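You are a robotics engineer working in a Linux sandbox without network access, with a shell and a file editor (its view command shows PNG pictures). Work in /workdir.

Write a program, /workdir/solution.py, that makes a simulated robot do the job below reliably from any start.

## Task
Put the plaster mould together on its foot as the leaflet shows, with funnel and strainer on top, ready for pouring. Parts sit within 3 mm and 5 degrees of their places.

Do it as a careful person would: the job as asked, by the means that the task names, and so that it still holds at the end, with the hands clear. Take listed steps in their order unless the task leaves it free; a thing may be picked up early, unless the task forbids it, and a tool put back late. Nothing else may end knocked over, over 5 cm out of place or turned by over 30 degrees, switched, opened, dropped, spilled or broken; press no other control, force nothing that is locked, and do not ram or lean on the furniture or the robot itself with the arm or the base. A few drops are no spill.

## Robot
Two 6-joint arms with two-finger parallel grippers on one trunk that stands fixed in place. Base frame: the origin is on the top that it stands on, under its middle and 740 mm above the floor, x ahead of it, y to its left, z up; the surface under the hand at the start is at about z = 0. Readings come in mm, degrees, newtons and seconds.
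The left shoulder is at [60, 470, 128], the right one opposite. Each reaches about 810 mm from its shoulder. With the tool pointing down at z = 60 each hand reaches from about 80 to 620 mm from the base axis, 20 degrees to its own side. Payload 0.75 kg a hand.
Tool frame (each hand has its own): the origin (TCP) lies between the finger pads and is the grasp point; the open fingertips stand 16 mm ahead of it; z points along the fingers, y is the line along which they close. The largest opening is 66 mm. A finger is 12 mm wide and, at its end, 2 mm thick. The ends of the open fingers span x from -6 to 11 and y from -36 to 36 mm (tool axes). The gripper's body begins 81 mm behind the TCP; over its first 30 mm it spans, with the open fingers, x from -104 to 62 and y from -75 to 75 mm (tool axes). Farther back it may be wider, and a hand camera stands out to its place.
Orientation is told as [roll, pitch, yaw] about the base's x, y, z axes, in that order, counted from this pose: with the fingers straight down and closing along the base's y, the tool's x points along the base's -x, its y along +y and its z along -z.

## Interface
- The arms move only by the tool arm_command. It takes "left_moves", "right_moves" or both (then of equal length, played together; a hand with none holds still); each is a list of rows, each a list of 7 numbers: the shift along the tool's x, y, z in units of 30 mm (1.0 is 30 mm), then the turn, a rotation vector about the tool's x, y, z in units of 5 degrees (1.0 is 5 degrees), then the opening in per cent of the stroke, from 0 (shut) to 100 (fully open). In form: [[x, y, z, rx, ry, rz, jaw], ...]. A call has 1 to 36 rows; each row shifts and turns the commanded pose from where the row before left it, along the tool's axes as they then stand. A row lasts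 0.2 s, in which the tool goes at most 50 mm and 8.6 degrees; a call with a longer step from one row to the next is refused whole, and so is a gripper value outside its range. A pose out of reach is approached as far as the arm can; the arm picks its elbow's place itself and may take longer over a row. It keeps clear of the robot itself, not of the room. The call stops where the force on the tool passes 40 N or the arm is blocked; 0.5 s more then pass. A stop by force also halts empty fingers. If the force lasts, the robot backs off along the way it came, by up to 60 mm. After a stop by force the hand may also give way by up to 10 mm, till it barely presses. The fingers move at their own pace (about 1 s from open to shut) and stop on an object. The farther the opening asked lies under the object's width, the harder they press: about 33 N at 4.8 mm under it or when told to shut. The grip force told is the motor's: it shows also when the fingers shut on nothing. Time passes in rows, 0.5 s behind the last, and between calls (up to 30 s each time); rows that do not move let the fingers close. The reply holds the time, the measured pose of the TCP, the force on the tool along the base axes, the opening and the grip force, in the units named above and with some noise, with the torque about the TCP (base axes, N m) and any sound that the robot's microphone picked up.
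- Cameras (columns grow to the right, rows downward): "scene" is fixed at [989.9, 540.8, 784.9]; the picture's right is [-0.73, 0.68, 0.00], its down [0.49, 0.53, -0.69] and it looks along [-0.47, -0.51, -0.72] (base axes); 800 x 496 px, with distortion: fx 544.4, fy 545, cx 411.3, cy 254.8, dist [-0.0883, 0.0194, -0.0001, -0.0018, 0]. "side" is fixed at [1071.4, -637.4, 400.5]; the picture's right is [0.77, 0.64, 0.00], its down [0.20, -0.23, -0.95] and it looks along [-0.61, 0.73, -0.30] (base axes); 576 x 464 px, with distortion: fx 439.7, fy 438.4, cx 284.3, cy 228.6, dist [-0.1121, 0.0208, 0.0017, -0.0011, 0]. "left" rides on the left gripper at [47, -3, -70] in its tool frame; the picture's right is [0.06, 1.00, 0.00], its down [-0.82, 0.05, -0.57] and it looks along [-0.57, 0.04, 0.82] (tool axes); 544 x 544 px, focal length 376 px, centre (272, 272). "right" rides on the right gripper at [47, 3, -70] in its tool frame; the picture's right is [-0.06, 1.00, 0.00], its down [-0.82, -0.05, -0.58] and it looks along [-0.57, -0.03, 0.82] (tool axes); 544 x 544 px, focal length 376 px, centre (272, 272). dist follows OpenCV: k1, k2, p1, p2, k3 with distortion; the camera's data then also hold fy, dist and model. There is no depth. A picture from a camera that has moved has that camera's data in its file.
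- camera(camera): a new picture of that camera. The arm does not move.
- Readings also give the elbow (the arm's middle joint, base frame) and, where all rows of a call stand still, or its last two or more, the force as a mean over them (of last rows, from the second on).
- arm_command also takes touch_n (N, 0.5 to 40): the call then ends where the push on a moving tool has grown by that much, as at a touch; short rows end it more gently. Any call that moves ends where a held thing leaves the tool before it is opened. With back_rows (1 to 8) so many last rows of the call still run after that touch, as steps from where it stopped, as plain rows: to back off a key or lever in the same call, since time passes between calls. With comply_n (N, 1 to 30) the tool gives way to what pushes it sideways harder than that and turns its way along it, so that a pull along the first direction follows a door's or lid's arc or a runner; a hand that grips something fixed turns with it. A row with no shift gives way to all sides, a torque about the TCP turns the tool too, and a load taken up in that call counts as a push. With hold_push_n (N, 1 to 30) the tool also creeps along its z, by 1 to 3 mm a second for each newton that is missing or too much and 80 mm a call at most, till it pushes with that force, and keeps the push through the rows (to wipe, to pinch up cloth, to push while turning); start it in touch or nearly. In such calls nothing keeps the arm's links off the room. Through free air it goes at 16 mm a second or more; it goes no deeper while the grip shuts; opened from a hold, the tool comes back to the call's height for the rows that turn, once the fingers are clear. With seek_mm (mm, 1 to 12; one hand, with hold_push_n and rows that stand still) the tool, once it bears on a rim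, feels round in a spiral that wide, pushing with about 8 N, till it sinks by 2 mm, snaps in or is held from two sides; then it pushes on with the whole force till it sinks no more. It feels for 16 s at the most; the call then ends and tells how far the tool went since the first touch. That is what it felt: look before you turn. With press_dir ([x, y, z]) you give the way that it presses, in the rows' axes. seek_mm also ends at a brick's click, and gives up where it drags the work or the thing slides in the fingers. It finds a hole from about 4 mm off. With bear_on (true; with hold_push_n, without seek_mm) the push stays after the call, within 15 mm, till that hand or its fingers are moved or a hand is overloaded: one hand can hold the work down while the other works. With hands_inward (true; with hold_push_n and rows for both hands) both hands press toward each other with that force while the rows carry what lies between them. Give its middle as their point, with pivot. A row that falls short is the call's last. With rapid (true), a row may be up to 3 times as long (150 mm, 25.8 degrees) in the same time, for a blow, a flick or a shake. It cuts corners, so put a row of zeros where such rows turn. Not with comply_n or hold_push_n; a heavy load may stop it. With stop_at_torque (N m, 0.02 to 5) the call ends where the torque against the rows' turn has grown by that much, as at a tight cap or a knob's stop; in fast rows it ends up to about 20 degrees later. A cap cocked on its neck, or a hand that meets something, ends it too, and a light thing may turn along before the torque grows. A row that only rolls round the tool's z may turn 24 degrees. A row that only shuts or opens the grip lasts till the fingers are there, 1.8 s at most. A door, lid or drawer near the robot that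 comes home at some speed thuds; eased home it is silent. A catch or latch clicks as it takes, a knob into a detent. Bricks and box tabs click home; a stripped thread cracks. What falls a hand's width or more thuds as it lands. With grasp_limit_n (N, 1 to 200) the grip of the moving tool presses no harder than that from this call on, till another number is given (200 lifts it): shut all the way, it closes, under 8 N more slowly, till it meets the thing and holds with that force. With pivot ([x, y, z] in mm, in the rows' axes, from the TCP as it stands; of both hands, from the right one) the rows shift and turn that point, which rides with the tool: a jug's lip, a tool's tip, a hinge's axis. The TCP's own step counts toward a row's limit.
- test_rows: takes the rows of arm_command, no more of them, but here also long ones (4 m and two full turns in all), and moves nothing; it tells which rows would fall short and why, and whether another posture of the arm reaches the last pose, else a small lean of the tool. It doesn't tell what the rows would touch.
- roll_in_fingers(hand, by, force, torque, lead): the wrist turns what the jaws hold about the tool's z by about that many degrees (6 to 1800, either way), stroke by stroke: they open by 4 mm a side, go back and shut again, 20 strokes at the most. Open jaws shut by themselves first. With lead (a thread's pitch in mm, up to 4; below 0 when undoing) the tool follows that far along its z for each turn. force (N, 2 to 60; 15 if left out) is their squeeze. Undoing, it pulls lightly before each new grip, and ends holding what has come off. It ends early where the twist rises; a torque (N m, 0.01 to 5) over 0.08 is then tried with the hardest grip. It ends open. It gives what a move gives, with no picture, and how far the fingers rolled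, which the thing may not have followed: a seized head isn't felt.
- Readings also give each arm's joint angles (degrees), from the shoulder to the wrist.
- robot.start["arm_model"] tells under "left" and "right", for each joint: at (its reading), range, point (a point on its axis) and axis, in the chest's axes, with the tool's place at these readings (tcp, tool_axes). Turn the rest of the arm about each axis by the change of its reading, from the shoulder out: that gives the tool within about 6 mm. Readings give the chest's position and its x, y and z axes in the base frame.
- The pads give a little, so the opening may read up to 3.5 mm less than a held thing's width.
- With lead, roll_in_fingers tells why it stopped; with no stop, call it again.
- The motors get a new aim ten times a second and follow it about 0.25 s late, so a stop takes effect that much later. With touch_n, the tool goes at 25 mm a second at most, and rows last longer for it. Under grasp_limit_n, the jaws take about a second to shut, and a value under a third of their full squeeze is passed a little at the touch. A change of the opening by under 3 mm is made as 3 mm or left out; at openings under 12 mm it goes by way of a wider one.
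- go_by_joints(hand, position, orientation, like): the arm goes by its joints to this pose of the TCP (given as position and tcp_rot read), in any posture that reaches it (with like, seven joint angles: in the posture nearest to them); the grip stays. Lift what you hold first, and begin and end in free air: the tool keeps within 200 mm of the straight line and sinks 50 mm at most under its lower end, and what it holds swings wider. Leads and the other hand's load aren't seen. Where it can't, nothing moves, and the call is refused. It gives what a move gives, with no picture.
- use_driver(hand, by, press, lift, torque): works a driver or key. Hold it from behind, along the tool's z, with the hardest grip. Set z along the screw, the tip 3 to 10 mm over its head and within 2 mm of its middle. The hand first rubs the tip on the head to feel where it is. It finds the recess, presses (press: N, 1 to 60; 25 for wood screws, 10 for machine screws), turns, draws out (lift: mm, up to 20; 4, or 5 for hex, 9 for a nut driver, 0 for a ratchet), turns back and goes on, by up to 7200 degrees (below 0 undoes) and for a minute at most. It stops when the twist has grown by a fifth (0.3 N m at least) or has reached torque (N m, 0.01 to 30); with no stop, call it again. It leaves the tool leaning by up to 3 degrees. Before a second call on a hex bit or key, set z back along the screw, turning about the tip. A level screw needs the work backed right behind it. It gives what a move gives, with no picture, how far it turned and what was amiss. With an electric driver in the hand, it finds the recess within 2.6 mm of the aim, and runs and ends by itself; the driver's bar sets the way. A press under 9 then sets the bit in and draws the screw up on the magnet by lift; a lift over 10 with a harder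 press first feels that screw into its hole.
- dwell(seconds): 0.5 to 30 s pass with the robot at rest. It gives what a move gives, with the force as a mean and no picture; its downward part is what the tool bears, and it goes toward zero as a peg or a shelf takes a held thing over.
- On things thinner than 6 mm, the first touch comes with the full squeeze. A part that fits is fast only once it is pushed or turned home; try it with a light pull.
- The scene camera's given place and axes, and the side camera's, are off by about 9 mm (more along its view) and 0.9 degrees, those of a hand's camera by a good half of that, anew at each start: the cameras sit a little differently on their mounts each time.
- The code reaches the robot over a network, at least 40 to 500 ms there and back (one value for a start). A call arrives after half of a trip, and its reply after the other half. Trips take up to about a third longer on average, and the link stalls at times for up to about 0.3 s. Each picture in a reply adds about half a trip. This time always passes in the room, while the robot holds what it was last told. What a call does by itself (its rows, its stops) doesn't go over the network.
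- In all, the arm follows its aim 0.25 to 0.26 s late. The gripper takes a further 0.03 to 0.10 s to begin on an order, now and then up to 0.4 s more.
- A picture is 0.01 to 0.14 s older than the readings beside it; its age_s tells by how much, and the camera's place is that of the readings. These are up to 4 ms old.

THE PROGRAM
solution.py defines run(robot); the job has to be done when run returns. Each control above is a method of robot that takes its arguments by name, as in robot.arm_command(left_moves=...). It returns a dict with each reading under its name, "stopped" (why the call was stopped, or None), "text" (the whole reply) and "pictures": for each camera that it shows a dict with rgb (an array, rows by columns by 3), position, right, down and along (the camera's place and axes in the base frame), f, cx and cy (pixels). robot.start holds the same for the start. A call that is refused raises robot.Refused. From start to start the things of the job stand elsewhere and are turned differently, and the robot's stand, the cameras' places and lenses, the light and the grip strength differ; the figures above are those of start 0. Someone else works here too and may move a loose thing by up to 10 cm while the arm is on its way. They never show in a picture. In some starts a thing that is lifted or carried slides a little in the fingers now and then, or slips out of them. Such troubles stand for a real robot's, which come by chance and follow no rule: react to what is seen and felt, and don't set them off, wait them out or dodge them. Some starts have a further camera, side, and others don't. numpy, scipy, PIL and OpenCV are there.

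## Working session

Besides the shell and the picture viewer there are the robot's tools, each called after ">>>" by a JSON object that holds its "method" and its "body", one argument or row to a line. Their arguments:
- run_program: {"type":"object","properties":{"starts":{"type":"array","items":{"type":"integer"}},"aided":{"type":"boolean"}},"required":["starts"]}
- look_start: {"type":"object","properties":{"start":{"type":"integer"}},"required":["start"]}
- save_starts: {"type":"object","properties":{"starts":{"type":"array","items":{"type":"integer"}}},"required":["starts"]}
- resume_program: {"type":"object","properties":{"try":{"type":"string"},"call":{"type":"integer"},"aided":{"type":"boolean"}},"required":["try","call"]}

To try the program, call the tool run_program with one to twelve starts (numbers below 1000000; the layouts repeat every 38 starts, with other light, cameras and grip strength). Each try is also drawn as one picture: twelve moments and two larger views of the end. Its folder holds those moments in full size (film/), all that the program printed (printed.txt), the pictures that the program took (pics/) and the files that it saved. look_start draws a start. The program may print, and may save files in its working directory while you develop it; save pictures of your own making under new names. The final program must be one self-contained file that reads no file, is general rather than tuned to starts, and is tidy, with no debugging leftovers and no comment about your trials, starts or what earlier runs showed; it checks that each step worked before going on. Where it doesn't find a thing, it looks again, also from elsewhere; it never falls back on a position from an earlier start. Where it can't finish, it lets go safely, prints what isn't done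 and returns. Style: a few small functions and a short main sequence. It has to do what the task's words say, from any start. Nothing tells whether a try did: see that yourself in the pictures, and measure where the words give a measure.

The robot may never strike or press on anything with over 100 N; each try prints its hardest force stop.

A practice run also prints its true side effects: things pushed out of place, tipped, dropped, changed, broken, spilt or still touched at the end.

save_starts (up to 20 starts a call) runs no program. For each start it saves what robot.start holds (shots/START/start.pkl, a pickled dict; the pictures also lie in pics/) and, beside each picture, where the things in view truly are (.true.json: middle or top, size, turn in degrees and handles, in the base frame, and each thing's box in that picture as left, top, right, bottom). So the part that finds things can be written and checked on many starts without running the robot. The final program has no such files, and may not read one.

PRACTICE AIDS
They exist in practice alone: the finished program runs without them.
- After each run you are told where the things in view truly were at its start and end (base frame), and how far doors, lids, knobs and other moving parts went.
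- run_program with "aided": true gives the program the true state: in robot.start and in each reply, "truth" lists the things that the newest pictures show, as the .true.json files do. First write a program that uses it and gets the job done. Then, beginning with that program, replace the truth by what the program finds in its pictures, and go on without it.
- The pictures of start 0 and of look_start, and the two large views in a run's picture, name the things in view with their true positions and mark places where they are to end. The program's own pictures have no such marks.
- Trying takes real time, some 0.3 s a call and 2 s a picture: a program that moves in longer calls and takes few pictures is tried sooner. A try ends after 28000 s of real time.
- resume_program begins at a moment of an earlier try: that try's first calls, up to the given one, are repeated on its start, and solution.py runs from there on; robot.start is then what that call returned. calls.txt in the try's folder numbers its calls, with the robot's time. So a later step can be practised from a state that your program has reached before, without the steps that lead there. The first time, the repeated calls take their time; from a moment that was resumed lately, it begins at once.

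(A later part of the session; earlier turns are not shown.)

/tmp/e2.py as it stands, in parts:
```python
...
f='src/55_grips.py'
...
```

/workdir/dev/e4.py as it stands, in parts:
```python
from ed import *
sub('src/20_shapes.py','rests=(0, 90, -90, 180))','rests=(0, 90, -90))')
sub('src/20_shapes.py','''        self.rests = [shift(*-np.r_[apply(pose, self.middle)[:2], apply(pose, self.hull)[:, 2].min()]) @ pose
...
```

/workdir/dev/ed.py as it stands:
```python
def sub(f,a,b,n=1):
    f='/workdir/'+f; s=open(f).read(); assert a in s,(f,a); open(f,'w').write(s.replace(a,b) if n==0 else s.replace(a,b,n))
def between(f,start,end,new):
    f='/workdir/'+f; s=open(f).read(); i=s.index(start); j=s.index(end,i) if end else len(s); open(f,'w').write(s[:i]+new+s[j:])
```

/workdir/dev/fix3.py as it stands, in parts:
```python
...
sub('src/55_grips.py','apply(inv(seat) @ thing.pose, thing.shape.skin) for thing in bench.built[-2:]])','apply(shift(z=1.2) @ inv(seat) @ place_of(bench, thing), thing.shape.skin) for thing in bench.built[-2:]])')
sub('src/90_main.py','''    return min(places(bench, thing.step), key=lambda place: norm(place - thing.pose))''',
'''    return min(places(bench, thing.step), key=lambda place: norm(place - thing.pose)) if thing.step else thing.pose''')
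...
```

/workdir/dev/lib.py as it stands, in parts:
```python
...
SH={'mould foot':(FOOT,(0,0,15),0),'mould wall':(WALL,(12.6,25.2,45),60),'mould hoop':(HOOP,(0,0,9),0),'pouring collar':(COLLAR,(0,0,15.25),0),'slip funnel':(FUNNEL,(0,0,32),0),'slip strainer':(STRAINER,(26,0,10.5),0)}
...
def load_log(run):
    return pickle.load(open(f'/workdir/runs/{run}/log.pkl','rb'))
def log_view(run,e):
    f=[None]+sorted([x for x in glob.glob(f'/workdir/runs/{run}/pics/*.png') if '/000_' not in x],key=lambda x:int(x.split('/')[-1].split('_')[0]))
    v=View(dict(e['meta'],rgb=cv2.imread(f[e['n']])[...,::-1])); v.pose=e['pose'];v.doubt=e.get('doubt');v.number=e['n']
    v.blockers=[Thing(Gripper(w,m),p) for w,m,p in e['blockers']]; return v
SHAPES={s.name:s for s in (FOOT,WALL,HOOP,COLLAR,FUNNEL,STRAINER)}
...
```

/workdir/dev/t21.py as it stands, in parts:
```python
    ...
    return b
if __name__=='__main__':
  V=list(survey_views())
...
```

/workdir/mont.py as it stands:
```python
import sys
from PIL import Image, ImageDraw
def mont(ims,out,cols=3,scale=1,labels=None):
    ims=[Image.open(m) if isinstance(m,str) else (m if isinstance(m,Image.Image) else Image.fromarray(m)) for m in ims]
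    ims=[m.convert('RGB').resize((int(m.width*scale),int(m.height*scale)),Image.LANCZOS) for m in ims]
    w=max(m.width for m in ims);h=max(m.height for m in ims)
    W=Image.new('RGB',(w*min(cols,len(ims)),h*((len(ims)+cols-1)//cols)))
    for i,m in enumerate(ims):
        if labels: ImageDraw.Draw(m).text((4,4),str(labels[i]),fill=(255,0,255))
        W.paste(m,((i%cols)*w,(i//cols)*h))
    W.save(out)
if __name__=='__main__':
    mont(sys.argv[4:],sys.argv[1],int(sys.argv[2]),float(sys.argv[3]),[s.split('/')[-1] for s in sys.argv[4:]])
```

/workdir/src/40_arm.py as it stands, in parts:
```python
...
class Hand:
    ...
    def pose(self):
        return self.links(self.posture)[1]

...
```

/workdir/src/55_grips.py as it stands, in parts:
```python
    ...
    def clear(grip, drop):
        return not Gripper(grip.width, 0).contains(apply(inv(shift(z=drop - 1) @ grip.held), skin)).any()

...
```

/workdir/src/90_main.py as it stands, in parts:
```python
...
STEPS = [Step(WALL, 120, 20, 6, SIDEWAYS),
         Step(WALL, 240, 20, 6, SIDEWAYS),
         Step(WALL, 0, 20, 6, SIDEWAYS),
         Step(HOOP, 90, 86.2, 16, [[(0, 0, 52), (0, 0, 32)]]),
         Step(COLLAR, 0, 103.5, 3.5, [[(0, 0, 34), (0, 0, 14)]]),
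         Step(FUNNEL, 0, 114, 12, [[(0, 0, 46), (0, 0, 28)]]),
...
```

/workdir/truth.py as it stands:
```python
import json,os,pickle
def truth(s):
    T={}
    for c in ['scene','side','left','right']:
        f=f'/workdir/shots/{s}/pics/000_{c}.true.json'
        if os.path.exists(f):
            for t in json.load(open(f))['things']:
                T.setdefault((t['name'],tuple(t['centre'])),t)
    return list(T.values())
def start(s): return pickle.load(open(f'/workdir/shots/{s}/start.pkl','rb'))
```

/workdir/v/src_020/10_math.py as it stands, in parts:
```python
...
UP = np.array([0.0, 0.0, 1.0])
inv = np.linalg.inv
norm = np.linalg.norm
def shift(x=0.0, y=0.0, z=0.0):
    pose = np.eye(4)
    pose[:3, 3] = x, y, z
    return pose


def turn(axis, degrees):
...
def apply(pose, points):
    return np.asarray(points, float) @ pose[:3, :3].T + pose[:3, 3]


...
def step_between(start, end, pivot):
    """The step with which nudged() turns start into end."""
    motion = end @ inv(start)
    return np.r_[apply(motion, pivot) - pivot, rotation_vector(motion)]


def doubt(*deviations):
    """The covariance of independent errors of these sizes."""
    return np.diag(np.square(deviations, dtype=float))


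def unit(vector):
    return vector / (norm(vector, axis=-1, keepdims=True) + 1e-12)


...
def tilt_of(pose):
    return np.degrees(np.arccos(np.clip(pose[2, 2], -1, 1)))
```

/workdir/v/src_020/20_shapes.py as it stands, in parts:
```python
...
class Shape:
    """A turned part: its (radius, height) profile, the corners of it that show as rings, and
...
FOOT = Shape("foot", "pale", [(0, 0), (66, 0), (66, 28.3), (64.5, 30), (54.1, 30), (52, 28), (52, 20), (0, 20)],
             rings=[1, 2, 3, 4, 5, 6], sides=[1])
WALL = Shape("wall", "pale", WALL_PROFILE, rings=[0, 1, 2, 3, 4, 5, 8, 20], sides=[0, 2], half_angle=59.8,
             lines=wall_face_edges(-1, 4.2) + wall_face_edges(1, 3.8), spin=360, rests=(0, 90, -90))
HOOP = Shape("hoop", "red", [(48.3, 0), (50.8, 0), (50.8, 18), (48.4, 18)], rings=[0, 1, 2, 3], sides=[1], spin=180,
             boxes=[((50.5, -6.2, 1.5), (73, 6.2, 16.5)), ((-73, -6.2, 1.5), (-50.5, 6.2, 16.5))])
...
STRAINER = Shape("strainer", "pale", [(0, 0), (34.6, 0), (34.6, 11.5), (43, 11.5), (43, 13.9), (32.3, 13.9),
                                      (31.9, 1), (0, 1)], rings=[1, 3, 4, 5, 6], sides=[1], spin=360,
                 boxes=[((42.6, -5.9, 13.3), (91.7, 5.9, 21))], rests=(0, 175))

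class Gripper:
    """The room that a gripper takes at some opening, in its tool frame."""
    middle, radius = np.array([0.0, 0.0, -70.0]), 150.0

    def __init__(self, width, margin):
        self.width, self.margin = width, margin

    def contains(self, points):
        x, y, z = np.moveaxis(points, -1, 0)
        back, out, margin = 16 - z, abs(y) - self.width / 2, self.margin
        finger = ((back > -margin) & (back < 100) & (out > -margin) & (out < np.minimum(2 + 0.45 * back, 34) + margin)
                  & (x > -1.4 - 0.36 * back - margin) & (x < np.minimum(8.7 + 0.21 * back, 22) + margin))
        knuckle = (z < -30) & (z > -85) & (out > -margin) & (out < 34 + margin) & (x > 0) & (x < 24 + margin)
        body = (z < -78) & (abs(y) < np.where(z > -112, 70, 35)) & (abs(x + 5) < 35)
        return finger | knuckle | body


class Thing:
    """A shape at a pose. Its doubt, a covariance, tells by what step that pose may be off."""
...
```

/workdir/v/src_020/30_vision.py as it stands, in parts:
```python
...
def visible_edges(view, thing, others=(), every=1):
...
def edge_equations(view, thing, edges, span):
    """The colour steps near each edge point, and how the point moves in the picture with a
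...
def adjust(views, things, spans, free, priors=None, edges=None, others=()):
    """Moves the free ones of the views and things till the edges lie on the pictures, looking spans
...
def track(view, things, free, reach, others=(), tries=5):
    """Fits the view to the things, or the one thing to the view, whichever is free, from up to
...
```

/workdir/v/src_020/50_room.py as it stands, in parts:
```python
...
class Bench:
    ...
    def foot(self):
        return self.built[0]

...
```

```bash
cd /workdir; cat src/30_vision.py; cat dev/lib.py
```

```text
# ---------------------------------------------------------------- fitting shapes to pictures

EDGE_VARIANCE = 2.0


class View:
    """A picture without distortion, and the pose of its camera (x right, y down, z along)."""

    def __init__(self, picture):
        self.rgb = np.ascontiguousarray(picture["rgb"])
        self.focus = np.array([picture["f"], picture.get("fy", picture["f"])], float)
        self.centre = np.array([picture["cx"], picture["cy"]]) - 0.5
        if "dist" in picture:
            lens = np.array([[self.focus[0], 0, self.centre[0]], [0, self.focus[1], self.centre[1]], [0, 0, 1]])
            self.rgb = cv2.undistort(self.rgb, lens, np.array(picture["dist"], float))
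        left, _, right = np.linalg.svd(np.column_stack([picture[axis] for axis in ("right", "down", "along")]))
        self.pose = make_pose(left @ right, picture["position"])
        self.size = np.array(self.rgb.shape[1::-1])
        self.smooth = cv2.GaussianBlur(self.rgb.astype(np.float32), (0, 0), 0.75)
        self.grain = max(0.5, float(np.median(abs(np.diff(self.smooth, axis=1)))))
        self.doubt, self.blockers, self.cache = None, [], {}

    @property
    def pivot(self):
        return self.pose[:3, 3]

    def project(self, points):
        local = (points - self.pose[:3, 3]) @ self.pose[:3, :3]
        return local[..., :2] / np.maximum(local[..., 2:], 1.0) * self.focus + self.centre

    def rays(self, pixels):
        return np.insert((pixels - self.centre) / self.focus, 2, 1.0, axis=-1) @ self.pose[:3, :3].T

    def ground(self, pixels, height):
        rays = self.rays(np.asarray(pixels, float))
        return self.pose[:3, 3] + rays * (height - self.pose[2, 3]) / np.minimum(rays[..., 2:], -1e-3)

    def shows(self, pixels, border=3):
        return ((pixels > border) & (pixels < self.size - 1 - border)).all(-1)

    def trace(self, pose, edges):
        """Where edges at this pose lie in the picture, and the picture's directions across them."""
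        pixels = self.project(apply(pose, edges[:, :3]))
        along = self.project(apply(pose, edges[:, :3] + 0.1 * edges[:, 3:])) - pixels
        return pixels, unit(along)[:, ::-1] * [-1, 1]

    def sample(self, pixels, across, offsets, sideways=0.0):
        spots = (pixels + across[:, ::-1] * [-sideways, sideways])[:, None] + across[:, None] * offsets[:, None]
        spots = spots.astype(np.float32)
        return cv2.remap(self.smooth, spots[..., 0], spots[..., 1], cv2.INTER_CUBIC, borderMode=cv2.BORDER_REPLICATE)

    def steps_across(self, pixels, across, span):
        """The offsets at which the colour steps, within span of each pixel, and how clearly (0 to 1)."""
        offsets = np.arange(-span - 1, span + 1.1, 0.5)
        colours = sum(self.sample(pixels, across, offsets, sideways) for sideways in (-1.3, 0, 1.3)) / 3
        slope = norm(colours[:, 2:] - colours[:, :-2], axis=2) / 1.73
        where, strength = peaks(slope, offsets[1:-1])
        return where, np.clip((strength - 1.5 * self.grain) / (5 + 2 * self.grain), 0, 3) ** 0.5


def peaks(curves, offsets):
    """The refined place and the height of each local maximum; the height is 0 elsewhere."""
    before, here, after = curves[:, :-2], curves[:, 1:-1], curves[:, 2:]
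    fine = 0.5 * (before - after) / np.minimum(before - 2 * here + after, -1e-6)
    return (offsets[1:-1] + np.clip(fine, -0.5, 0.5) * (offsets[1] - offsets[0]),
            np.where((here > before) & (here >= after), here, 0))


def hidden(points, eye, blockers):
    """Which of the points the blockers hide from the eye."""
    result = np.zeros(len(points), bool)
    for blocker in blockers:
        shape, local = blocker.shape, inv(blocker.pose)
        starts, end = apply(local, points), apply(local, eye)
        ways = unit(end - starts)
        nearest = ((shape.middle - starts) * ways).sum(1)
        half = np.sqrt(np.maximum(shape.radius ** 2 - ((shape.middle - starts) ** 2).sum(1) + nearest ** 2, 0))
        first, last = np.maximum(nearest - half, 0.8), np.minimum(nearest + half, norm(end - starts, axis=1) - 8)
        test = np.flatnonzero((last > first) & ~result)
        if len(test):
            along = np.linspace(first[test], last[test], 110, axis=1, dtype=np.float32)[..., None]
            spots = starts[test, None].astype(np.float32) + ways[test, None].astype(np.float32) * along
            result[test] = shape.contains(spots).any(1)
    return result


def grippers_in(view):
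    return [Thing(blocker.shape, view.pose @ blocker.pose) for blocker in view.blockers]


def visible_edges(view, thing, others=(), every=1):
    eye = view.pose[:3, 3]
    edges = thing.shape.edges(apply(inv(thing.pose), eye))[::every]
    points = apply(thing.pose, edges[:, :3])
    not_end_on = abs(((edges[:, 3:] @ thing.pose[:3, :3].T) * unit(eye - points)).sum(1)) < 0.93
    keep = not_end_on & view.shows(view.project(points))
    blockers = [thing] + [other for other in others if other is not thing] + grippers_in(view)
    return edges[keep][~hidden(points[keep], eye, blockers)]


def edge_equations(view, thing, edges, span):
    """The colour steps near each edge point, and how the point moves in the picture with a
    small shift of the thing or a turn of it about the origin."""
    pixels, across = view.trace(thing.pose, edges)
    points = apply(thing.pose, edges[:, :3])
    local = (points - view.pose[:3, 3]) @ view.pose[:3, :3]
    pull = across * view.focus / local[:, 2:]
    pull = np.column_stack([pull, -(pull * local[:, :2]).sum(1) / local[:, 2]]) @ view.pose[:3, :3].T
    where, clear = view.steps_across(pixels, across, span)
    return points, pull, where, clear * view.shows(pixels)[:, None]


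def adjust(views, things, spans, free, priors=None, edges=None, others=()):
    """Moves the free ones of the views and things till the edges lie on the pictures, looking spans
    pixels far, round by round. Each thing's score becomes the share of its edges that were found.
    Gives the doubt that is left."""
    priors = priors or [item.pose for item in free]
    edges = edges or [[visible_edges(view, thing, [*things, *others]) for thing in things] for view in views]
    pairs = [(v, t, e) for v, row in zip(views, edges) for t, e in zip(things, row) if len(e) > 5]
    stiffness = EDGE_VARIANCE * inv(block_diag(*[item.doubt for item in free]))
    for thing in things:
        thing.score, thing.seen = 0.0, 0
    if not pairs:
        return EDGE_VARIANCE * inv(stiffness)
    for span in spans:
        blocks = []
        for view, thing, seen in pairs:
            points, pull, where, clear = edge_equations(view, thing, seen, span)
            signs = [(item is thing) - (item is view) for item in free]
            slope = np.hstack([sign * np.hstack([pull, np.radians(np.cross(points - item.pivot, pull))])
                               for sign, item in zip(signs, free)])
            blocks.append((slope, where, clear, np.full(len(points), things.index(thing))))
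        slope, where, clear, owner = (np.concatenate(column) for column in zip(*blocks))
        drift = np.concatenate([step_between(prior, item.pose, item.pivot) for prior, item in zip(priors, free)])
        step, rows = np.zeros(len(drift)), np.arange(len(slope))
        for width in np.array([0.6, 0.45, 0.33, 0.25]) * span:
            misses = where - (slope @ step)[:, None]
            best = (clear / (1 + (misses / (1.5 * width)) ** 2)).argmax(1)
            miss, found = misses[rows, best], np.minimum(clear[rows, best], 1)
            weighted = slope.T * (found / (1 + (miss / width) ** 2) ** 2 / max(1.0, width) ** 2)
            step = np.linalg.solve(weighted @ slope + stiffness, weighted @ where[rows, best] - stiffness @ drift)
        for k, item in enumerate(free):
            item.pose = nudged(item.pose, step[6 * k:6 * k + 6], item.pivot)
    for k, thing in enumerate(things):
        thing.seen = (owner == k).sum()
        thing.score = float((found * np.exp(-miss ** 2))[owner == k].sum() / max(30, thing.seen))
    return EDGE_VARIANCE * inv(weighted @ slope + stiffness)


def edge_maps(view):
    """For each of eight directions, how clearly the colour steps that way at each pixel."""
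    if "edges" not in view.cache:
        blurred = cv2.GaussianBlur(view.smooth, (0, 0), 0.8)
        dx, dy = cv2.Sobel(blurred, -1, 1, 0) / 8, cv2.Sobel(blurred, -1, 0, 1) / 8
        total = np.sqrt((dx ** 2 + dy ** 2).mean(2)) + 1e-6
        clear = np.clip((total - view.grain) / (4 + view.grain), 0, 1.5) ** 0.7
        maps = [np.sqrt(((dx * np.cos(a) + dy * np.sin(a)) ** 2).mean(2)) / total for a in np.arange(8) * np.pi / 8]
        view.cache["edges"] = [(clear * share ** 6).astype(np.float32) for share in maps]
    return view.cache["edges"]


def sum_of_shifts(maps, pixels, reach):
    """The mean of maps[k] at pixels[k] + shift, for all shifts up to reach."""
    total = np.zeros((2 * reach + 1, 2 * reach + 1), np.float32)
    for layer, (x, y) in zip(maps, np.round(pixels).astype(int) - reach):
        window = layer[max(y, 0):max(y + 2 * reach + 1, 0), max(x, 0):max(x + 2 * reach + 1, 0)]
        total[max(-y, 0):max(-y, 0) + window.shape[0], max(-x, 0):max(-x, 0) + window.shape[1]] += window
    return total / max(len(pixels), 1)


def edge_shifts(view, maps, things, edges, reach):
    """How well the things' edges lie on the picture, for all shifts up to reach."""
    pixels, across = (np.vstack(x) for x in zip(*[view.trace(t.pose, e) for t, e in zip(things, edges)]))
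    directions = np.round(np.arctan2(across[:, 1], across[:, 0]) * 8 / np.pi).astype(int) % 8
    return sum_of_shifts([maps[k] for k in directions], pixels, reach)


def sideways_step(view, point, pixels):
    """The shift that moves a point by so many pixels in the picture."""
    depth = (point - view.pose[:3, 3]) @ view.pose[:3, 2]
    return view.pose[:3, :2] @ (pixels / view.focus * depth)


def steps_within(limit, spacing):
    return np.arange(-int(limit / spacing), int(limit / spacing) + 1) * spacing


def turned_poses(thing, pose):
    """The pose, and others spun or tipped from it as far as the thing's doubt makes likely."""
    tip, _, spin = np.sqrt(thing.doubt.diagonal()[3:])
    spun = [pose @ turn("z", angle) for angle in steps_within(1.6 * spin * bool(thing.shape.spin), 4)]
    tips = [np.r_[0, 0, 0, apply(turn("z", way), (1.5 * tip, 0, 0))] for way in range(0, 360 * (tip > 6), 60)]
    return spun + [nudged(pose, step, apply(pose, thing.shape.middle)) for step in tips]


def track(view, things, free, reach, others=(), tries=5):
    """Fits the view to the things, or the one thing to the view, whichever is free, from up to
    reach mm off. Gives the share of the edges that were found."""
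    prior, sign = free.pose, -1 if free is view else 1
    edges = [visible_edges(view, thing, [*things, *others]) for thing in things]
    counts = np.array([len(seen) for seen in edges])
    if counts.sum() < 20:
        return 0.0
    centre = np.vstack([apply(t.pose, e[:, :3]) for t, e in zip(things, edges)]).mean(0)
    distance, guesses = norm(centre - view.pivot), []
    pixels = int(min(110, reach * view.focus[0] / distance) + 2)
    for depth in steps_within(min(reach, 24), distance / 25):
        for turned in [prior] if free is view else turned_poses(free, prior):
            free.pose = shift(*(depth * unit(centre - view.pivot))) @ turned
            scores = edge_shifts(view, edge_maps(view), things, [seen[::2] for seen in edges], pixels)
            _, best, _, place = cv2.minMaxLoc(cv2.GaussianBlur(scores, (0, 0), 1.5))
            guesses.append((best, shift(*sign * sideways_step(view, centre, np.subtract(place, pixels))) @ free.pose))
    results = []
    for free.pose in [prior] + [pose for _, pose in sorted(guesses, key=lambda guess: -guess[0])[:tries]]:
        adjust([view], things, (9, 6, 4, 3, 2), [free], [prior], [edges])
        results.append((counts @ [thing.score for thing in things], free.pose))
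    free.pose = max(results, key=lambda result: result[0])[1]
    view.doubt_left = adjust([view], things, (4, 3, 2, 2), [free], [prior], others=others)
    return counts @ [thing.score for thing in things] / counts.sum()


FINGER_EDGES = [((8.85, 2.19, 15), (13.93, 12.88, -10)), ((-0.37, -0.09, 15.8), (7.13, -0.09, 15.8)),
                ((-1.87, 0.1, 14), (-16.01, 4.04, -25))]


def fit_mount(view, mount, width):
    """The camera's true pose in the tool frame, from the outline of the dark fingers in its
    picture, and the share of that outline found."""
    sides = [np.vstack([line(*np.add(ends, (0, width / 2, 0)) * (1, side, 1), 1.0) for ends in FINGER_EDGES])
             for side in (-1, 1)]
    cores = np.repeat([(4, -width / 2 - 2, 0), (4, width / 2 + 2, 0)], len(sides[0]), axis=0)
    edges, fingers, stiffness = np.vstack(sides), Thing(None, np.eye(4)), np.array([4, 4, 6, 0.4, 0.4, 0.4]) ** -2
    view.pose, rows = mount, np.arange(len(edges))
    for span in (50, 35, 25, 15, 10, 6, 4, 3):
        pixels, across = view.trace(fingers.pose, edges)
        outward = np.sign(((pixels - view.project(cores)) * across).sum(1))[:, None]
        offsets = np.arange(-span - 3, span + 3.1, 0.5)
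        grey = view.sample(pixels, across * outward, offsets).mean(2)
        where, rise = peaks((grey[:, 7:-5] - grey[:, 5:-7]) * (grey[:, :-12] < 90), offsets[6:-6])
        best = (rise * np.exp(-0.5 * (where / span) ** 2)).argmax(1)
        target, found = where[rows, best], (rise[rows, best] > 4) & view.shows(pixels)
        points, pull = edge_equations(view, fingers, edges, 1)[:2]
        slope = -outward * np.hstack([pull, np.radians(np.cross(points - view.pose[:3, 3], pull))])
        drift, step = step_between(mount, view.pose, view.pose[:3, 3]), np.zeros(6)
        for _ in range(5):
            weight = found / ((span / 5) ** 2 + (target - slope @ step) ** 2)
            step = np.linalg.solve((slope.T * weight) @ slope + np.diag(stiffness),
                                   (slope.T * weight) @ target - stiffness * drift)
        view.pose = nudged(view.pose, step, view.pose[:3, 3])
    return view.pose, np.mean(found & (abs(target - slope @ step) < 0.7))


import sys,glob,pickle,time
sys.path.insert(0,'/workdir')
from truth import truth,start
from mont import mont
for f in sorted(glob.glob('/workdir/src/[1-9]*.py')): exec(compile(open(f).read(),f,'exec'))
SH={'mould foot':(FOOT,(0,0,15),0),'mould wall':(WALL,(12.6,25.2,45),60),'mould hoop':(HOOP,(0,0,9),0),'pouring collar':(COLLAR,(0,0,15.25),0),'slip funnel':(FUNNEL,(0,0,32),0),'slip strainer':(STRAINER,(26,0,10.5),0)}
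def tthing(t):
    sh,c,y=SH[t['name']]
    R=turn('z',t['yaw'])@turn('x',180 if t['tilt']>170 else 0)
    return Thing(sh,shift(*t['centre'])@R@shift(*-np.array(c))@turn('z',y))
def tthings(tr,flat=True): return [tthing(t) for t in tr if t['name'] in SH and (not flat or t['tilt'] in(0,180))]
def overlay(view,things,size=None,crop=True,col=(0,255,0)):
    U=[view.project(apply(t.pose,visible_edges(view,t,things)[:,:3])) for t in things];uv=np.vstack(U)
    if size and crop and len(uv): c=(uv.min(0)+uv.max(0))/2;k=size/((uv.max(0)-uv.min(0)).max()+24);S=(size,size)
    else: k=(size or view.size[0])/view.size[0];c=(view.size-1)/2;S=tuple((view.size*k).astype(int).tolist())
    o=np.array(S)/2-k*c
    im=cv2.warpAffine(view.rgb,np.array([[k,0,o[0]],[0,k,o[1]]]),S,flags=cv2.INTER_CUBIC)
    for q in uv*k+o: cv2.circle(im,tuple(np.round(q*16).astype(int).tolist()),11,col,-1,cv2.LINE_AA,4)
    return im
def readpose(r,side): return shift(*r[side+'_position'])@make_pose(Rotation.from_euler('xyz',r[side+'_tcp_rot'],degrees=True).as_matrix()@np.diag([-1.,1,-1]),(0,0,0))
np.set_printoptions(suppress=True,linewidth=200,precision=2)
def load_log(run):
    return pickle.load(open(f'/workdir/runs/{run}/log.pkl','rb'))
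def log_view(run,e):
    f=[None]+sorted([x for x in glob.glob(f'/workdir/runs/{run}/pics/*.png') if '/000_' not in x],key=lambda x:int(x.split('/')[-1].split('_')[0]))
    v=View(dict(e['meta'],rgb=cv2.imread(f[e['n']])[...,::-1])); v.pose=e['pose'];v.doubt=e.get('doubt');v.number=e['n']
    v.blockers=[Thing(Gripper(w,m),p) for w,m,p in e['blockers']]; return v
SHAPES={s.name:s for s in (FOOT,WALL,HOOP,COLLAR,FUNNEL,STRAINER)}
def survey_views():
    for s,rgb,pose,focus,centre,bl in pickle.load(open('/workdir/dev/survey_views.pkl','rb')):
        v=View(dict(rgb=rgb,f=focus[0],cx=centre[0]+.5,cy=centre[1]+.5,right=pose[:3,0],down=pose[:3,1],along=pose[:3,2],position=pose[:3,3]));v.blockers=[Thing(Gripper(w,m),p) for w,m,p in bl];yield s,v
```

```bash
cd /workdir/dev; cat > t29.py <<'E'
from lib import *
from multiprocessing import Pool
cv2.setNumThreads(1)
def cases():
    for d in sorted(glob.glob('../runs/0[12]*_start*')):
        run=d.split('/')[-1]
        if int(run[:3])<14: continue
        try: L=load_log(run)
        except Exception: continue
        ms=sorted(int(f.split('/')[-1][1:4]) for f in glob.glob(d+'/d*_measure.jpg'))
        E={e['n']:e for e in L}
        for n in ms:
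            if n+1 in ms and E[n]['side']=='left' and E[n+1]['side']=='right' and sum(t[2] for t in E[n]['things'])>=7 and E[n+1]['truth']: yield run,E[n],E[n+1]
def job(c):
    run,a,b=c; out=[]
    for variant in range(4):
        built=[Thing(SHAPES[t[0]],t[1]) for t in a['things'] if t[2]]; built.sort(key=lambda t:t.pose[2,3]); foot=built[0]; parts=built[1:]
        def nominal(t):
            st=[s for s in STEPS if s.shape is t.shape]
            return min([foot.pose@shift(z=s.height)@turn('z',s.azimuth+sp) for s in st for sp in range(0,360,s.shape.spin or 15)],key=lambda p:norm(p-t.pose))
        views=[log_view(run,e) for e in (a,b)]
        for v in views: track(v,built,v,8)
        pri=[v.pose for v in views]
        if variant==3:
            for v in views: v.doubt=doubt(20,20,20,3,3,3)
        for t in parts: t.doubt=doubt(2,2,2,2,2,2)
        adjust(views,built,(9,7,5,4,3,2,2),views+parts,pri+[nominal(t) for t in parts])
        if variant>=1:
            for t in parts: t.doubt=doubt(1,1,.2,.1,.1,1) if t.shape is not STRAINER else doubt(2,2,.4,.3,.3,2)
            if variant>=2:
                for t in parts:
                    if t.shape is WALL: t.doubt=doubt(.4,.4,.2,.1,.1,1)
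            adjust(views,built,(3,2,2),views+parts,pri+[nominal(t) for t in parts])
        T={}
        for t in a['truth']+b['truth']: T.setdefault(t['name'],t)
        row=[]
        for name in ('pouring collar','slip funnel','slip strainer'):
            sh,mid,y=SH[name]; t=[p for p in parts if p.shape is sh]
            row+=list((apply(t[0].pose,mid)-foot.pivot-np.subtract(T[name]['centre'],T['mould foot']['centre']))) if t and name in T else [np.nan]*3
        out.append(row)
    return run,np.array(out)
if __name__=='__main__':
    R=Pool(2).map(job,list(cases())); A=np.array([r[1] for r in R]); print(len(A))
    for v in range(4): print(v,'mean',np.nanmean(A[:,v],0),'sd',np.nanstd(A[:,v],0))
    for run,a in R:
        if not np.isnan(a[0,-1]): print(run,a[:,-3:-1].ravel())
E
python t29.py
```

```text
40
0 mean [-0.34  0.15 -0.06 -0.35  0.12 -0.06 -0.75  0.3  -0.41] sd [0.51 0.62 0.43 0.63 1.17 0.54 0.52 0.78 0.29]
1 mean [-0.31  0.07 -0.21 -0.56 -0.12 -0.03 -0.68  0.25 -0.49] sd [0.46 0.63 0.04 0.59 1.16 0.09 0.43 0.64 0.11]
2 mean [-0.36  0.1  -0.21 -0.64 -0.02 -0.02 -0.79  0.29 -0.51] sd [0.48 0.58 0.04 0.65 1.18 0.1  0.5  0.63 0.11]
3 mean [-0.38  0.14 -0.2  -0.65 -0.02 -0.02 -0.91  0.36 -0.47] sd [0.48 0.56 0.05 0.63 1.09 0.08 0.68 0.58 0.12]
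015_start3 [-1.25  0.6  -1.    0.48 -0.94  0.49 -0.42  0.43]
016_start0 [-1.35  0.84 -1.26  1.03 -1.17  0.83 -1.4   1.06]
016_start16 [-0.73  0.69 -0.65  0.29 -0.93  0.24 -1.35 -0.04]
016_start16 [-0.94  0.41 -0.84  0.28 -1.    0.23 -1.15  0.07]
016_start16 [-0.63  1.48 -0.32  1.26 -0.44  1.22 -0.27  1.06]
016_start31 [-1.37  1.35 -0.95  1.07 -1.1   1.16 -0.91  1.08]
019_start1 [-0.94  0.15 -0.86  0.33 -0.79  0.39 -1.54  0.8 ]
019_start10 [-0.69  0.37 -0.83  0.09 -1.11  0.02 -1.53 -0.16]
019_start16 [-0.15 -0.9  -0.36 -0.78 -0.45 -0.81 -1.94 -0.76]
019_start2 [-1.31 -0.22 -1.15 -0.22 -1.11 -0.16 -1.07 -0.11]
019_start34 [ 0.19 -0.35  0.09 -0.2   0.08 -0.36  0.02 -0.17]
019_start4 [-1.33  0.19 -1.3   0.21 -1.76  0.51 -2.2   0.83]
019_start4 [-1.23  0.03 -1.12 -0.01 -1.43  0.24 -1.39  0.35]
019_start4 [-1.29  0.43 -1.13  0.7  -1.49  1.01 -1.65  1.3 ]
019_start5 [0.16 0.78 0.23 0.59 0.28 0.39 0.21 0.32]
020_start11 [-0.4   2.11 -0.12  1.54 -0.17  1.61 -0.02  1.43]
020_start16 [-0.79  1.06 -0.95  0.67 -1.09  0.73 -1.41  0.4 ]
020_start18 [-0.47 -0.49 -0.45 -0.27 -0.35 -0.22 -0.69  0.15]
021_start19 [-1.44 -0.56 -1.14 -0.61 -1.26 -0.39 -1.03 -0.26]
021_start6 [ 0.11  0.95 -0.31  0.91 -0.38  0.83 -0.92  0.87]
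021_start7 [-0.75 -0.67 -0.58 -0.61 -0.67 -0.48 -0.1  -0.08]
021_start7 [-0.49 -0.77 -0.48 -0.47 -0.46 -0.41 -0.11 -0.24]
021_start7 [-0.13 -0.54 -0.19 -0.47 -0.38 -0.49 -0.03 -0.1 ]
```

```bash
cd /workdir/dev; cat > t30.py <<'E'
from lib import *
import re
# single-view error of held parts near the mould, from the debug logs
rows={}
for d in sorted(glob.glob('../runs/0[12]*_start*')):
    run=d.split('/')[-1]
    if int(run[:3])<15: continue
    try: E={e['n']:e for e in load_log(run)}
    except Exception: continue
    lines=open(d+'/dbg.txt').read().split('\n'); cnt={}
    for l,nx in zip(lines,lines[1:]):
        m=re.search(r'sight (\d+) (\w+) ([\d.]+) moved.*est-true \[(.*?)\] yaw (\S+)',l)
        if not m or '   at' not in nx: continue
        e=E[int(m[1])]; held=[t for t in e['things'] if t[4]]
        if not held: continue
        cnt[m[2]]=cnt.get(m[2],0)+1
        if cnt[m[2]]>(15 if m[2]=='wall' else 5): continue
        err=np.array(m[4].split(),float); way=unit(apply(held[0][1],SHAPES[m[2]].middle)-e['pose'][:3,3]); flat=unit(way*[1,1,0])
        if norm(err)<6: rows.setdefault(m[2],[]).append([err@way,err@flat,err@np.cross(UP,flat),*err,float(m[5]),norm(apply(held[0][1],SHAPES[m[2]].middle)-e['pose'][:3,3]),way[2]])
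print('along, flat along, across, x y z, yaw, dist, wayz')
for k,r in rows.items(): r=np.array(r); print(k,len(r),r.mean(0),'\n      sd',r.std(0))
E
python t30.py
```

```text
Traceback (most recent call last):
  File "/workdir/dev/t30.py", line 10, in <module>
    lines=open(d+'/dbg.txt').read().split('\n'); cnt={}
          ~~~~^^^^^^^^^^^^^^
FileNotFoundError: [Errno 2] No such file or directory: '../runs/015_start0/dbg.txt'
```

```bash
cd /workdir/dev; sed -i 's/if int(run\[:3\])<15/if int(run[:3])<16/' t30.py; python t30.py
```

```text
along, flat along, across, x y z, yaw, dist, wayz
wall 288 [ -0.58  -0.37  -0.14   0.16   0.25   0.5   -0.1  233.98  -0.48] 
      sd [ 0.88  0.88  0.52  0.57  0.89  0.46  0.75 29.72  0.14]
hoop 67 [  1.41   1.27  -0.17   0.03   1.28  -0.64   0.49 209.37  -0.58] 
      sd [ 0.76  0.77  0.54  0.6   0.73  0.61  0.62 18.35  0.13]
collar 65 [ -0.96  -0.71   0.13  -0.02  -0.73   0.71   0.   197.38  -0.41] 
      sd [0.92 0.97 0.47 0.52 0.94 0.48 0.   6.67 0.1 ]
funnel 65 [  0.33   0.24  -0.23  -0.26  -0.19  -0.19   0.   202.15  -0.44] 
      sd [ 1.6   1.6   0.71  0.79  1.57  0.64  0.   10.58  0.21]
strainer 65 [ -1.47  -1.3    0.53  -1.35  -0.65   0.72   1.17 201.03  -0.36] 
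      sd [1.47 1.46 1.09 1.18 1.28 0.53 1.32 4.93 0.07]
```

```bash
cd /workdir/dev; cat > t31.py <<'E'
from lib import *
from multiprocessing import Pool
cv2.setNumThreads(1)
NAME={'hoop':'mould hoop','collar':'pouring collar','funnel':'slip funnel','strainer':'slip strainer'}
def cases(name):
    for d in sorted(glob.glob('../runs/0[12]*_start*')):
        run=d.split('/')[-1]
        if int(run[:3])<16: continue
        try: L=load_log(run)
        except Exception: continue
        k=0
        for e in L:
            t=[t for t in e['things'] if t[0]==name]; f=[t for t in e['things'] if t[0]=='foot']
            if t and f and (t[0][2] or t[0][4]) and norm((t[0][1]-f[0][1])[:2,3])<12 and any(x['name']==NAME[name] for x in e['truth']) and any(x['name']=='mould foot' for x in e['truth']):
                k+=1
                if k<=8: yield name,run,e
def params(sh):
    P=[('r',i) for i in range(len(sh.profile))]+[('z',i) for i in range(len(sh.profile))]
    return P+[('b',k) for k in range(6*(len(sh.boxes)>0))]
def job(c):
    name,run,e=c; sh=SHAPES[name]
    things=[Thing(SHAPES[t[0]],t[1]) for t in e['things']]; me=[t for t in things if t.shape is sh][0]
    built=[t for t,x in zip(things,e['things']) if x[2] and t is not me]; foot=[t for t in built if t.shape is FOOT][0]
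    v=log_view(run,e)
    if track(v,built,v,6,things)<0.4: return
    me.doubt=doubt(6,6,6,3,3,3)
    if track(v,[me],me,6,things)<0.5: return
    T={t['name']:t for t in e['truth']}; mid=SH[NAME[name]][1]
    err=apply(me.pose,mid)-foot.pivot-np.subtract(T[NAME[name]]['centre'],T['mould foot']['centre'])
    if norm(err)>6: return
    E=visible_edges(v,me,things); pts,pull,where,clear=edge_equations(v,me,E,2)
    best=(clear/(1+(where/0.9)**2)).argmax(1); rows=np.arange(len(E)); miss=where[rows,best]; w=np.minimum(clear[rows,best],1)/(1+(miss/0.8)**2)**2
    lp=pull@me.pose[:3,:3]; r=np.hypot(E[:,0],E[:,1]); rad=(lp[:,:2]*E[:,:2]).sum(1)/r; cols=[]
    circ=(abs(E[:,5])<1e-6)&(abs((E[:,3:5]*E[:,:2]).sum(1))<1e-3); on=[circ&(abs(r-a)<1e-3)&(abs(E[:,2]-b)<1e-3) for a,b in sh.profile]; onany=np.any(on,0)
    side=np.zeros((len(sh.profile),len(E)))
    for i in sh.sides:
        (r0,z0),(r1,z1)=sh.profile[i:i+2]; s=(E[:,2]-z0)/(z1-z0); m=~onany&(s>0)&(s<1)&(abs(r-r0-s*(r1-r0))<1e-3); side[i]+=m*(1-s); side[i+1]+=m*s
    for kind,i in params(sh):
        if kind=='r': cols.append((on[i]+side[i])*rad)
        elif kind=='z': cols.append((on[i]+side[i])*lp[:,2])
        else:
            ax=i%3; val=sh.boxes[0][i//3][ax]; sg=np.sign(E[:,0]) if ax==0 else 1
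            cols.append(~onany*(side.sum(0)==0)*(abs(E[:,ax]*sg-val)<1e-6)*lp[:,ax]*sg)
    c=apply(me.pose,mid); A=np.hstack([pull,np.radians(np.cross(pts-c,pull)),np.array(cols).T])
    Hh=(A.T*w)@A/2; g=(A.T*w)@miss/2
    Hh[:3,:3]+=np.eye(3)/0.7**2; g[:3]+=-err/0.7**2; Hh[3:6,3:6]+=np.eye(3)/2**2
    K=Hh[6:,:6]@inv(Hh[:6,:6])
    return Hh[6:,6:]-K@Hh[:6,6:],g[6:]-K@g[:6],err@unit(c-v.pivot),me.score,err
if __name__=='__main__':
  for name in sys.argv[1:]:
    R=[r for r in Pool(2).map(job,list(cases(name))) if r]; sh=SHAPES[name]; P=params(sh)
    Hh=sum(r[0] for r in R)+np.eye(len(P))/0.3**2; x=np.linalg.solve(Hh,sum(r[1] for r in R)); sd=np.sqrt(np.diag(inv(Hh))); n=len(sh.profile)
    al=np.array([r[2] for r in R]); print(name,len(R),'along %.2f sd %.2f score %.3f'%(al.mean(),al.std(),np.mean([r[3] for r in R])),'err',np.mean([r[4] for r in R],0),np.std([r[4] for r in R],0))
    for i in range(n):
        if sd[i]<0.25: print('  ',sh.profile[i],'->',sh.profile[i]+[x[i],x[n+i]],'sd',sd[[i,n+i]])
    if len(sh.boxes): print('  box',sh.boxes[0].ravel(),'->',sh.boxes[0].ravel()+x[2*n:],sd[2*n:])
E
python t31.py strainer hoop collar funnel
```

```text
strainer 111 along -1.28 sd 1.36 score 0.749 err [-1.12 -0.49  0.57] [1.13 1.24 0.57]
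   [34.6  0. ] -> [34.87 -0.02] sd [0.05 0.08]
   [43.  11.5] -> [43.22 11.09] sd [0.03 0.08]
   [43.  13.9] -> [43.23 14.03] sd [0.02 0.06]
   [32.3 13.9] -> [32.51 14.01] sd [0.02 0.06]
   [31.9  1. ] -> [32.01  1.15] sd [0.06 0.07]
  box [42.6 -5.9 13.3 91.7  5.9 21. ] -> [42.98 -5.68 13.32 92.22  6.17 21.08] [0.09 0.07 0.09 0.14 0.07 0.07]
hoop 115 along 1.25 sd 0.94 score 0.742 err [ 0.06  1.02 -0.59] [0.58 1.05 0.7 ]
   [48.3  0. ] -> [48.17  0.26] sd [0.05 0.08]
   [50.8  0. ] -> [50.41  0.13] sd [0.03 0.08]
   [50.8 18. ] -> [50.45 18.12] sd [0.02 0.07]
   [48.4 18. ] -> [48.18 18.04] sd [0.02 0.07]
  box [50.5 -6.2  1.5 73.   6.2 16.5] -> [50.36 -6.3   2.   72.63  6.16 16.57] [0.06 0.04 0.1  0.05 0.04 0.08]
collar 113 along -0.76 sd 0.85 score 0.786 err [ 0.   -0.48  0.61] [0.55 0.85 0.48]
   [14.2  0. ] -> [14.34  0.02] sd [0.04 0.27]
   [19.5  0. ] -> [19.37 -0.  ] sd [0.2  0.14]
   [29.   6.5] -> [29.01  6.69] sd [0.03 0.07]
   [29.  29.3] -> [28.98 29.66] sd [0.03 0.07]
   [28.4 30.5] -> [28.43 30.92] sd [0.03 0.07]
   [15.6 30.5] -> [15.58 30.85] sd [0.02 0.07]
funnel 116 along 0.71 sd 1.61 score 0.700 err [-0.16 -0.09 -0.31] [0.79 1.64 0.76]
   [9.7 0. ] -> [9.62 0.04] sd [0.1  0.27]
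   [12.  0.] -> [11.92 -0.11] sd [0.08 0.1 ]
   [13.4  4.2] -> [13.28  4.13] sd [0.09 0.26]
   [13.4 20.1] -> [13.33 20.1 ] sd [0.15 0.3 ]
   [21.1 20.1] -> [20.77 19.81] sd [0.07 0.09]
   [41. 50.] -> [40.77 49.95] sd [0.03 0.09]
   [41. 64.] -> [40.69 64.04] sd [0.02 0.06]
   [38. 64.] -> [37.6  64.09] sd [0.02 0.06]
```

```bash
cd /workdir; cat > /tmp/e3.py <<'E'
import sys; sys.path.insert(0,'dev')
from ed import *
f='src/20_shapes.py'
between(f,'HOOP = Shape(','class Gripper','''HOOP = Shape("hoop", "red", [(48.15, 0.1), (50.4, 0.1), (50.4, 18.1), (48.15, 18.1)], rings=[0, 1, 2, 3], sides=[1],
             boxes=[((50.3, -6.2, 1.9), (72.6, 6.2, 16.5)), ((-72.6, -6.2, 1.9), (-50.3, 6.2, 16.5))], spin=180)
COLLAR = Shape("collar", "pale", [(14.3, 0), (19.4, 0), (20, 6.7), (29, 6.7), (29, 29.7), (28.45, 31), (15.6, 31),
                                  (14.3, 29.5)], rings=[0, 1, 3, 4, 5, 6], sides=[3], rests=(0, 90, 180))
FUNNEL = Shape("funnel", "blue", [(9.6, 0), (11.9, 0), (13.3, 4.1), (13.3, 19.8), (20.7, 19.8), (40.7, 50), (40.7, 64),
                                  (37.6, 64), (37.6, 51), (18.5, 23), (9.6, 22)],
               rings=[0, 1, 3, 4, 5, 6, 7], sides=[1, 2, 4, 5], rests=(180, 59))
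STRAINER = Shape("strainer", "pale", [(0, 0), (34.9, 0), (34.9, 11.1), (43.3, 11.1), (43.3, 14), (32.55, 14),
                                      (32.05, 1.1), (0, 1.1)], rings=[1, 3, 4, 5, 6], sides=[1], spin=360,
                 boxes=[((43, -5.9, 13.3), (92.3, 5.9, 21.1))], rests=(0, 175))


''')
sub('src/90_main.py','166.5','167')
E
python /tmp/e3.py; cd dev; python t31.py strainer hoop collar funnel; python t29.py | head -5
```

```text
strainer 109 along 0.57 sd 1.20 score 0.809 err [-0.34  0.33 -0.38] [0.86 1.28 0.6 ]
   [34.9  0. ] -> [34.8  -0.06] sd [0.05 0.08]
   [43.3 11.1] -> [43.13 10.91] sd [0.03 0.07]
   [43.3 14. ] -> [43.14 13.95] sd [0.02 0.06]
   [32.55 14.  ] -> [32.45 13.93] sd [0.02 0.06]
   [32.05  1.1 ] -> [31.91  1.12] sd [0.06 0.07]
  box [43.  -5.9 13.3 92.3  5.9 21.1] -> [42.99 -5.67 13.16 92.12  6.09 20.94] [0.09 0.07 0.09 0.14 0.07 0.07]
hoop 116 along -0.15 sd 0.84 score 0.759 err [0.2  0.08 0.18] [0.6  0.84 0.66]
   [48.15  0.1 ] -> [48.22  0.26] sd [0.05 0.08]
   [50.4  0.1] -> [50.39  0.12] sd [0.03 0.08]
   [50.4 18.1] -> [50.42 18.15] sd [0.02 0.07]
   [48.15 18.1 ] -> [48.24 18.09] sd [0.02 0.07]
  box [50.3 -6.2  1.9 72.6  6.2 16.5] -> [50.38 -6.34  2.17 72.72  6.2  16.53] [0.05 0.04 0.09 0.05 0.04 0.08]
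collar 113 along 0.45 sd 0.85 score 0.799 err [-0.11  0.34 -0.24] [0.58 0.8  0.54]
   [14.3  0. ] -> [14.32  0.05] sd [0.04 0.27]
   [19.4  0. ] -> [19.25 -0.16] sd [0.2  0.14]
   [29.   6.7] -> [28.93  6.74] sd [0.03 0.07]
   [29.  29.7] -> [28.89 29.69] sd [0.03 0.07]
   [28.45 31.  ] -> [28.39 31.  ] sd [0.03 0.07]
   [15.6 31. ] -> [15.54 30.92] sd [0.02 0.07]
funnel 116 along 0.06 sd 1.31 score 0.726 err [-0.07  0.3   0.11] [0.7  1.28 0.66]
   [9.6 0. ] -> [9.62 0.07] sd [0.11 0.27]
   [11.9  0. ] -> [11.83 -0.12] sd [0.08 0.1 ]
   [13.3  4.1] -> [13.21  3.99] sd [0.08 0.25]
   [13.3 19.8] -> [13.29 19.8 ] sd [0.14 0.3 ]
   [20.7 19.8] -> [20.61 19.75] sd [0.06 0.09]
   [40.7 50. ] -> [40.67 50.04] sd [0.03 0.09]
   [40.7 64. ] -> [40.59 64.13] sd [0.02 0.06]
   [37.6 64. ] -> [37.48 64.18] sd [0.02 0.06]
40
0 mean [-0.4   0.04 -0.4  -0.33  0.22 -0.49 -0.69  0.21 -0.5 ] sd [0.46 0.51 0.31 0.62 1.05 0.77 0.51 0.74 0.21]
1 mean [-0.33  0.08 -0.23 -0.58 -0.11 -0.02 -0.65  0.1  -0.26] sd [0.43 0.56 0.04 0.67 1.   0.08 0.44 0.64 0.09]
2 mean [-0.39  0.13 -0.22 -0.65 -0.01 -0.02 -0.79  0.14 -0.26] sd [0.45 0.53 0.04 0.71 0.97 0.09 0.53 0.7  0.08]
3 mean [-0.39  0.14 -0.22 -0.63  0.02 -0.02 -0.84  0.21 -0.22] sd [0.47 0.51 0.04 0.74 0.85 0.07 0.71 0.69 0.12]
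```

```bash
cd /workdir/dev; cat > t32.py <<'E'
from lib import *
from multiprocessing import Pool
cv2.setNumThreads(1)
ALL=[FOOT,WALL,HOOP,COLLAR,FUNNEL,STRAINER]; TN={v[0]:k for k,v in SH.items()}
OFF={};N=0
for s in ALL: OFF[s]=N; N+=2*len(s.profile)
def cases():
    for d in sorted(glob.glob('../runs/0[12]*_start*')):
        run=d.split('/')[-1]
        if int(run[:3])<15: continue
        try: L=load_log(run)
        except Exception: continue
        ms=sorted(int(f.split('/')[-1][1:4]) for f in glob.glob(d+'/d*_measure.jpg')); E={e['n']:e for e in L}
        for n in ms:
            if n+1 in ms and E[n]['side']=='left' and E[n+1]['side']=='right' and sum(t[2] for t in E[n]['things'])>=2 and E[n+1]['truth']: yield run,E[n],E[n+1]
def cols(sh,E,lp):
    r=np.hypot(E[:,0],E[:,1]); rad=(lp[:,:2]*E[:,:2]).sum(1)/r
    circ=(abs(E[:,5])<1e-6)&(abs((E[:,3:5]*E[:,:2]).sum(1))<1e-3); on=np.array([circ&(abs(r-a)<1e-3)&(abs(E[:,2]-b)<1e-3) for a,b in sh.profile])*1.0; onany=on.any(0)
    for i in sh.sides:
        (r0,z0),(r1,z1)=sh.profile[i:i+2]; s=(E[:,2]-z0)/(z1-z0); m=~onany&(s>0)&(s<1)&(abs(r-r0-s*(r1-r0))<1e-2); on[i]+=m*(1-s); on[i+1]+=m*s
    return np.vstack([on*rad,on*lp[:,2]]).T
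def job(c):
    run,a,b=c
    built=[Thing(SHAPES[t[0]],t[1]) for t in a['things'] if t[2]]; built.sort(key=lambda t:t.pose[2,3]); foot=built[0]; parts=built[1:]
    def nominal(t):
        st=[s for s in STEPS if s.shape is t.shape]
        return min([foot.pose@shift(z=s.height)@turn('z',s.azimuth+sp) for s in st for sp in range(0,360,s.shape.spin or 15)],key=lambda p:norm(p-t.pose))
    views=[log_view(run,e) for e in (a,b)]
    for v in views: track(v,built,v,8)
    pri=[v.pose for v in views]
    for t in parts: t.doubt=doubt(2,2,2,2,2,2)
    adjust(views,built,(9,7,5,4,3,2,2),views+parts,pri+[nominal(t) for t in parts])
    if max(tilt_of(t.pose) for t in parts)>2.5: return
    free=views+parts; n=6*len(free); Hh=np.zeros((n+N,n+N)); g=np.zeros(n+N)
    for v in views:
        for t in built:
            E=visible_edges(v,t,built)
            if len(E)<6: continue
            pts,pull,where,clear=edge_equations(v,t,E,2); best=(clear/(1+(where/0.9)**2)).argmax(1); rows=np.arange(len(E)); miss=where[rows,best]; w=np.minimum(clear[rows,best],1)/(1+(miss/0.8)**2)**2
            A=np.zeros((len(E),n+N))
            for k,it in enumerate(free): A[:,6*k:6*k+6]=((it is t)-(it is v))*np.hstack([pull,np.radians(np.cross(pts-it.pivot,pull))])
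            C=cols(t.shape,E,pull@t.pose[:3,:3]); A[:,n+OFF[t.shape]:n+OFF[t.shape]+C.shape[1]]=C
            Hh+=(A.T*w)@A/2; g+=(A.T*w)@miss/2
    T=a['truth']+b['truth']; F=[x for x in T if x['name']=='mould foot']
    if not F: return
    errs={}
    for k,it in enumerate(free):
        s=slice(6*k,6*k+6)
        if k<2: Hh[s,s]+=inv(doubt(10,10,10,3,3,3)); continue
        c=[x for x in T if x['name']==TN[it.shape]]; _,mid,y=SH[TN[it.shape]]; p=apply(it.pose@turn('z',-y),mid)
        err=min([p-foot.pivot-np.subtract(x['centre'],F[0]['centre']) for x in c],key=norm) if c else np.array([9.,9,9])
        step=step_between(nominal(it),it.pose,it.pivot); W=doubt(.6,.6,.05,.15,.15,2)
        if norm(err)>4: W[0,0]=W[1,1]=9; err*=0
        else: errs.setdefault(it.shape.name,[]).append(err)
        Hh[s,s]+=inv(W); g[s]-=inv(W)@np.r_[err[:2],step[2:5],0]
    K=Hh[n:,:n]@inv(Hh[:n,:n]); return Hh[n:,n:]-K@Hh[:n,n:],g[n:]-K@g[:n],errs
if __name__=='__main__':
    R=[r for r in Pool(2).map(job,list(cases())) if r]; print(len(R))
    Hh=sum(r[0] for r in R)+np.eye(N)/0.3**2; x=np.linalg.solve(Hh,sum(r[1] for r in R)); sd=np.sqrt(np.diag(inv(Hh)))
    for sh in ALL:
        o=OFF[sh]; n=len(sh.profile); e=np.array([e for r in R for e in r[2].get(sh.name,[])]); print(sh.name,len(e) and (e.mean(0),e.std(0)))
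        for i in range(n):
            if sd[o+i]<0.15: print('  ',sh.profile[i],'d',np.array([x[o+i],x[o+n+i]]),'sd',sd[[o+i,o+n+i]])
E
python t32.py
```

```text
148
foot 0
   [66.  0.] d [-0.05  1.26] sd [0.03 0.08]
   [66.  28.3] d [-0.1  -0.33] sd [0.02 0.04]
   [64.5 30. ] d [-0.18  0.19] sd [0.02 0.04]
   [54.1 30. ] d [-0.17 -0.02] sd [0.02 0.04]
   [52. 28.] d [-0.16  0.  ] sd [0.02 0.04]
   [52. 20.] d [-0.17  0.1 ] sd [0.03 0.08]
wall (array([-0.02,  0.1 ,  0.2 ]), array([0.55, 0.66, 0.4 ]))
   [50.9  0. ] d [-0.    0.59] sd [0.02 0.26]
   [50.9 66.2] d [-0.07  0.03] sd [0.02 0.03]
   [46.9 66.2] d [-0.04 -0.  ] sd [0.02 0.04]
   [46.9 88.1] d [ 0.01 -0.  ] sd [0.01 0.02]
   [44.85 90.  ] d [0.  0.1] sd [0.01 0.02]
   [23.1 90. ] d [0.09 0.14] sd [0.02 0.02]
   [16.4 83.1] d [-0.07  0.01] sd [0.02 0.03]
   [17.7  0. ] d [0.09 0.07] sd [0.05 0.11]
hoop (array([-0.09,  0.3 ,  0.07]), array([0.45, 0.55, 0.48]))
   [48.15  0.1 ] d [-0.14  0.01] sd [0.06 0.28]
   [50.4  0.1] d [-0.05 -0.22] sd [0.03 0.06]
   [50.4 18.1] d [-0.08 -0.15] sd [0.01 0.03]
   [48.15 18.1 ] d [-0.03 -0.29] sd [0.02 0.03]
collar (array([-0.31,  0.01, -0.38]), array([0.52, 0.51, 0.28]))
   [14.3  0. ] d [0.02 0.23] sd [0.04 0.25]
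   [29.   6.7] d [-0.04 -0.15] sd [0.03 0.06]
   [29.  29.7] d [-0.09 -0.16] sd [0.02 0.04]
   [28.45 31.  ] d [-0.08 -0.14] sd [0.02 0.03]
   [15.6 31. ] d [-0.05 -0.31] sd [0.02 0.04]
funnel (array([-0.33,  0.22, -0.49]), array([0.62, 1.05, 0.77]))
   [9.6 0. ] d [-0.08 -0.44] sd [0.1  0.27]
   [20.7 19.8] d [-0.09 -0.26] sd [0.13 0.14]
   [40.7 50. ] d [-0.12 -1.09] sd [0.04 0.08]
   [40.7 64. ] d [-0.01 -0.56] sd [0.03 0.05]
   [37.6 64. ] d [-0.06 -0.4 ] sd [0.03 0.05]
strainer (array([-0.69,  0.21, -0.5 ]), array([0.51, 0.74, 0.21]))
   [43.3 11.1] d [-0.21  0.06] sd [0.03 0.06]
   [43.3 14. ] d [-0.23  0.15] sd [0.02 0.04]
   [32.55 14.  ] d [-0.18  0.13] sd [0.02 0.04]
   [32.05  1.1 ] d [-0.12  0.19] sd [0.06 0.06]
```

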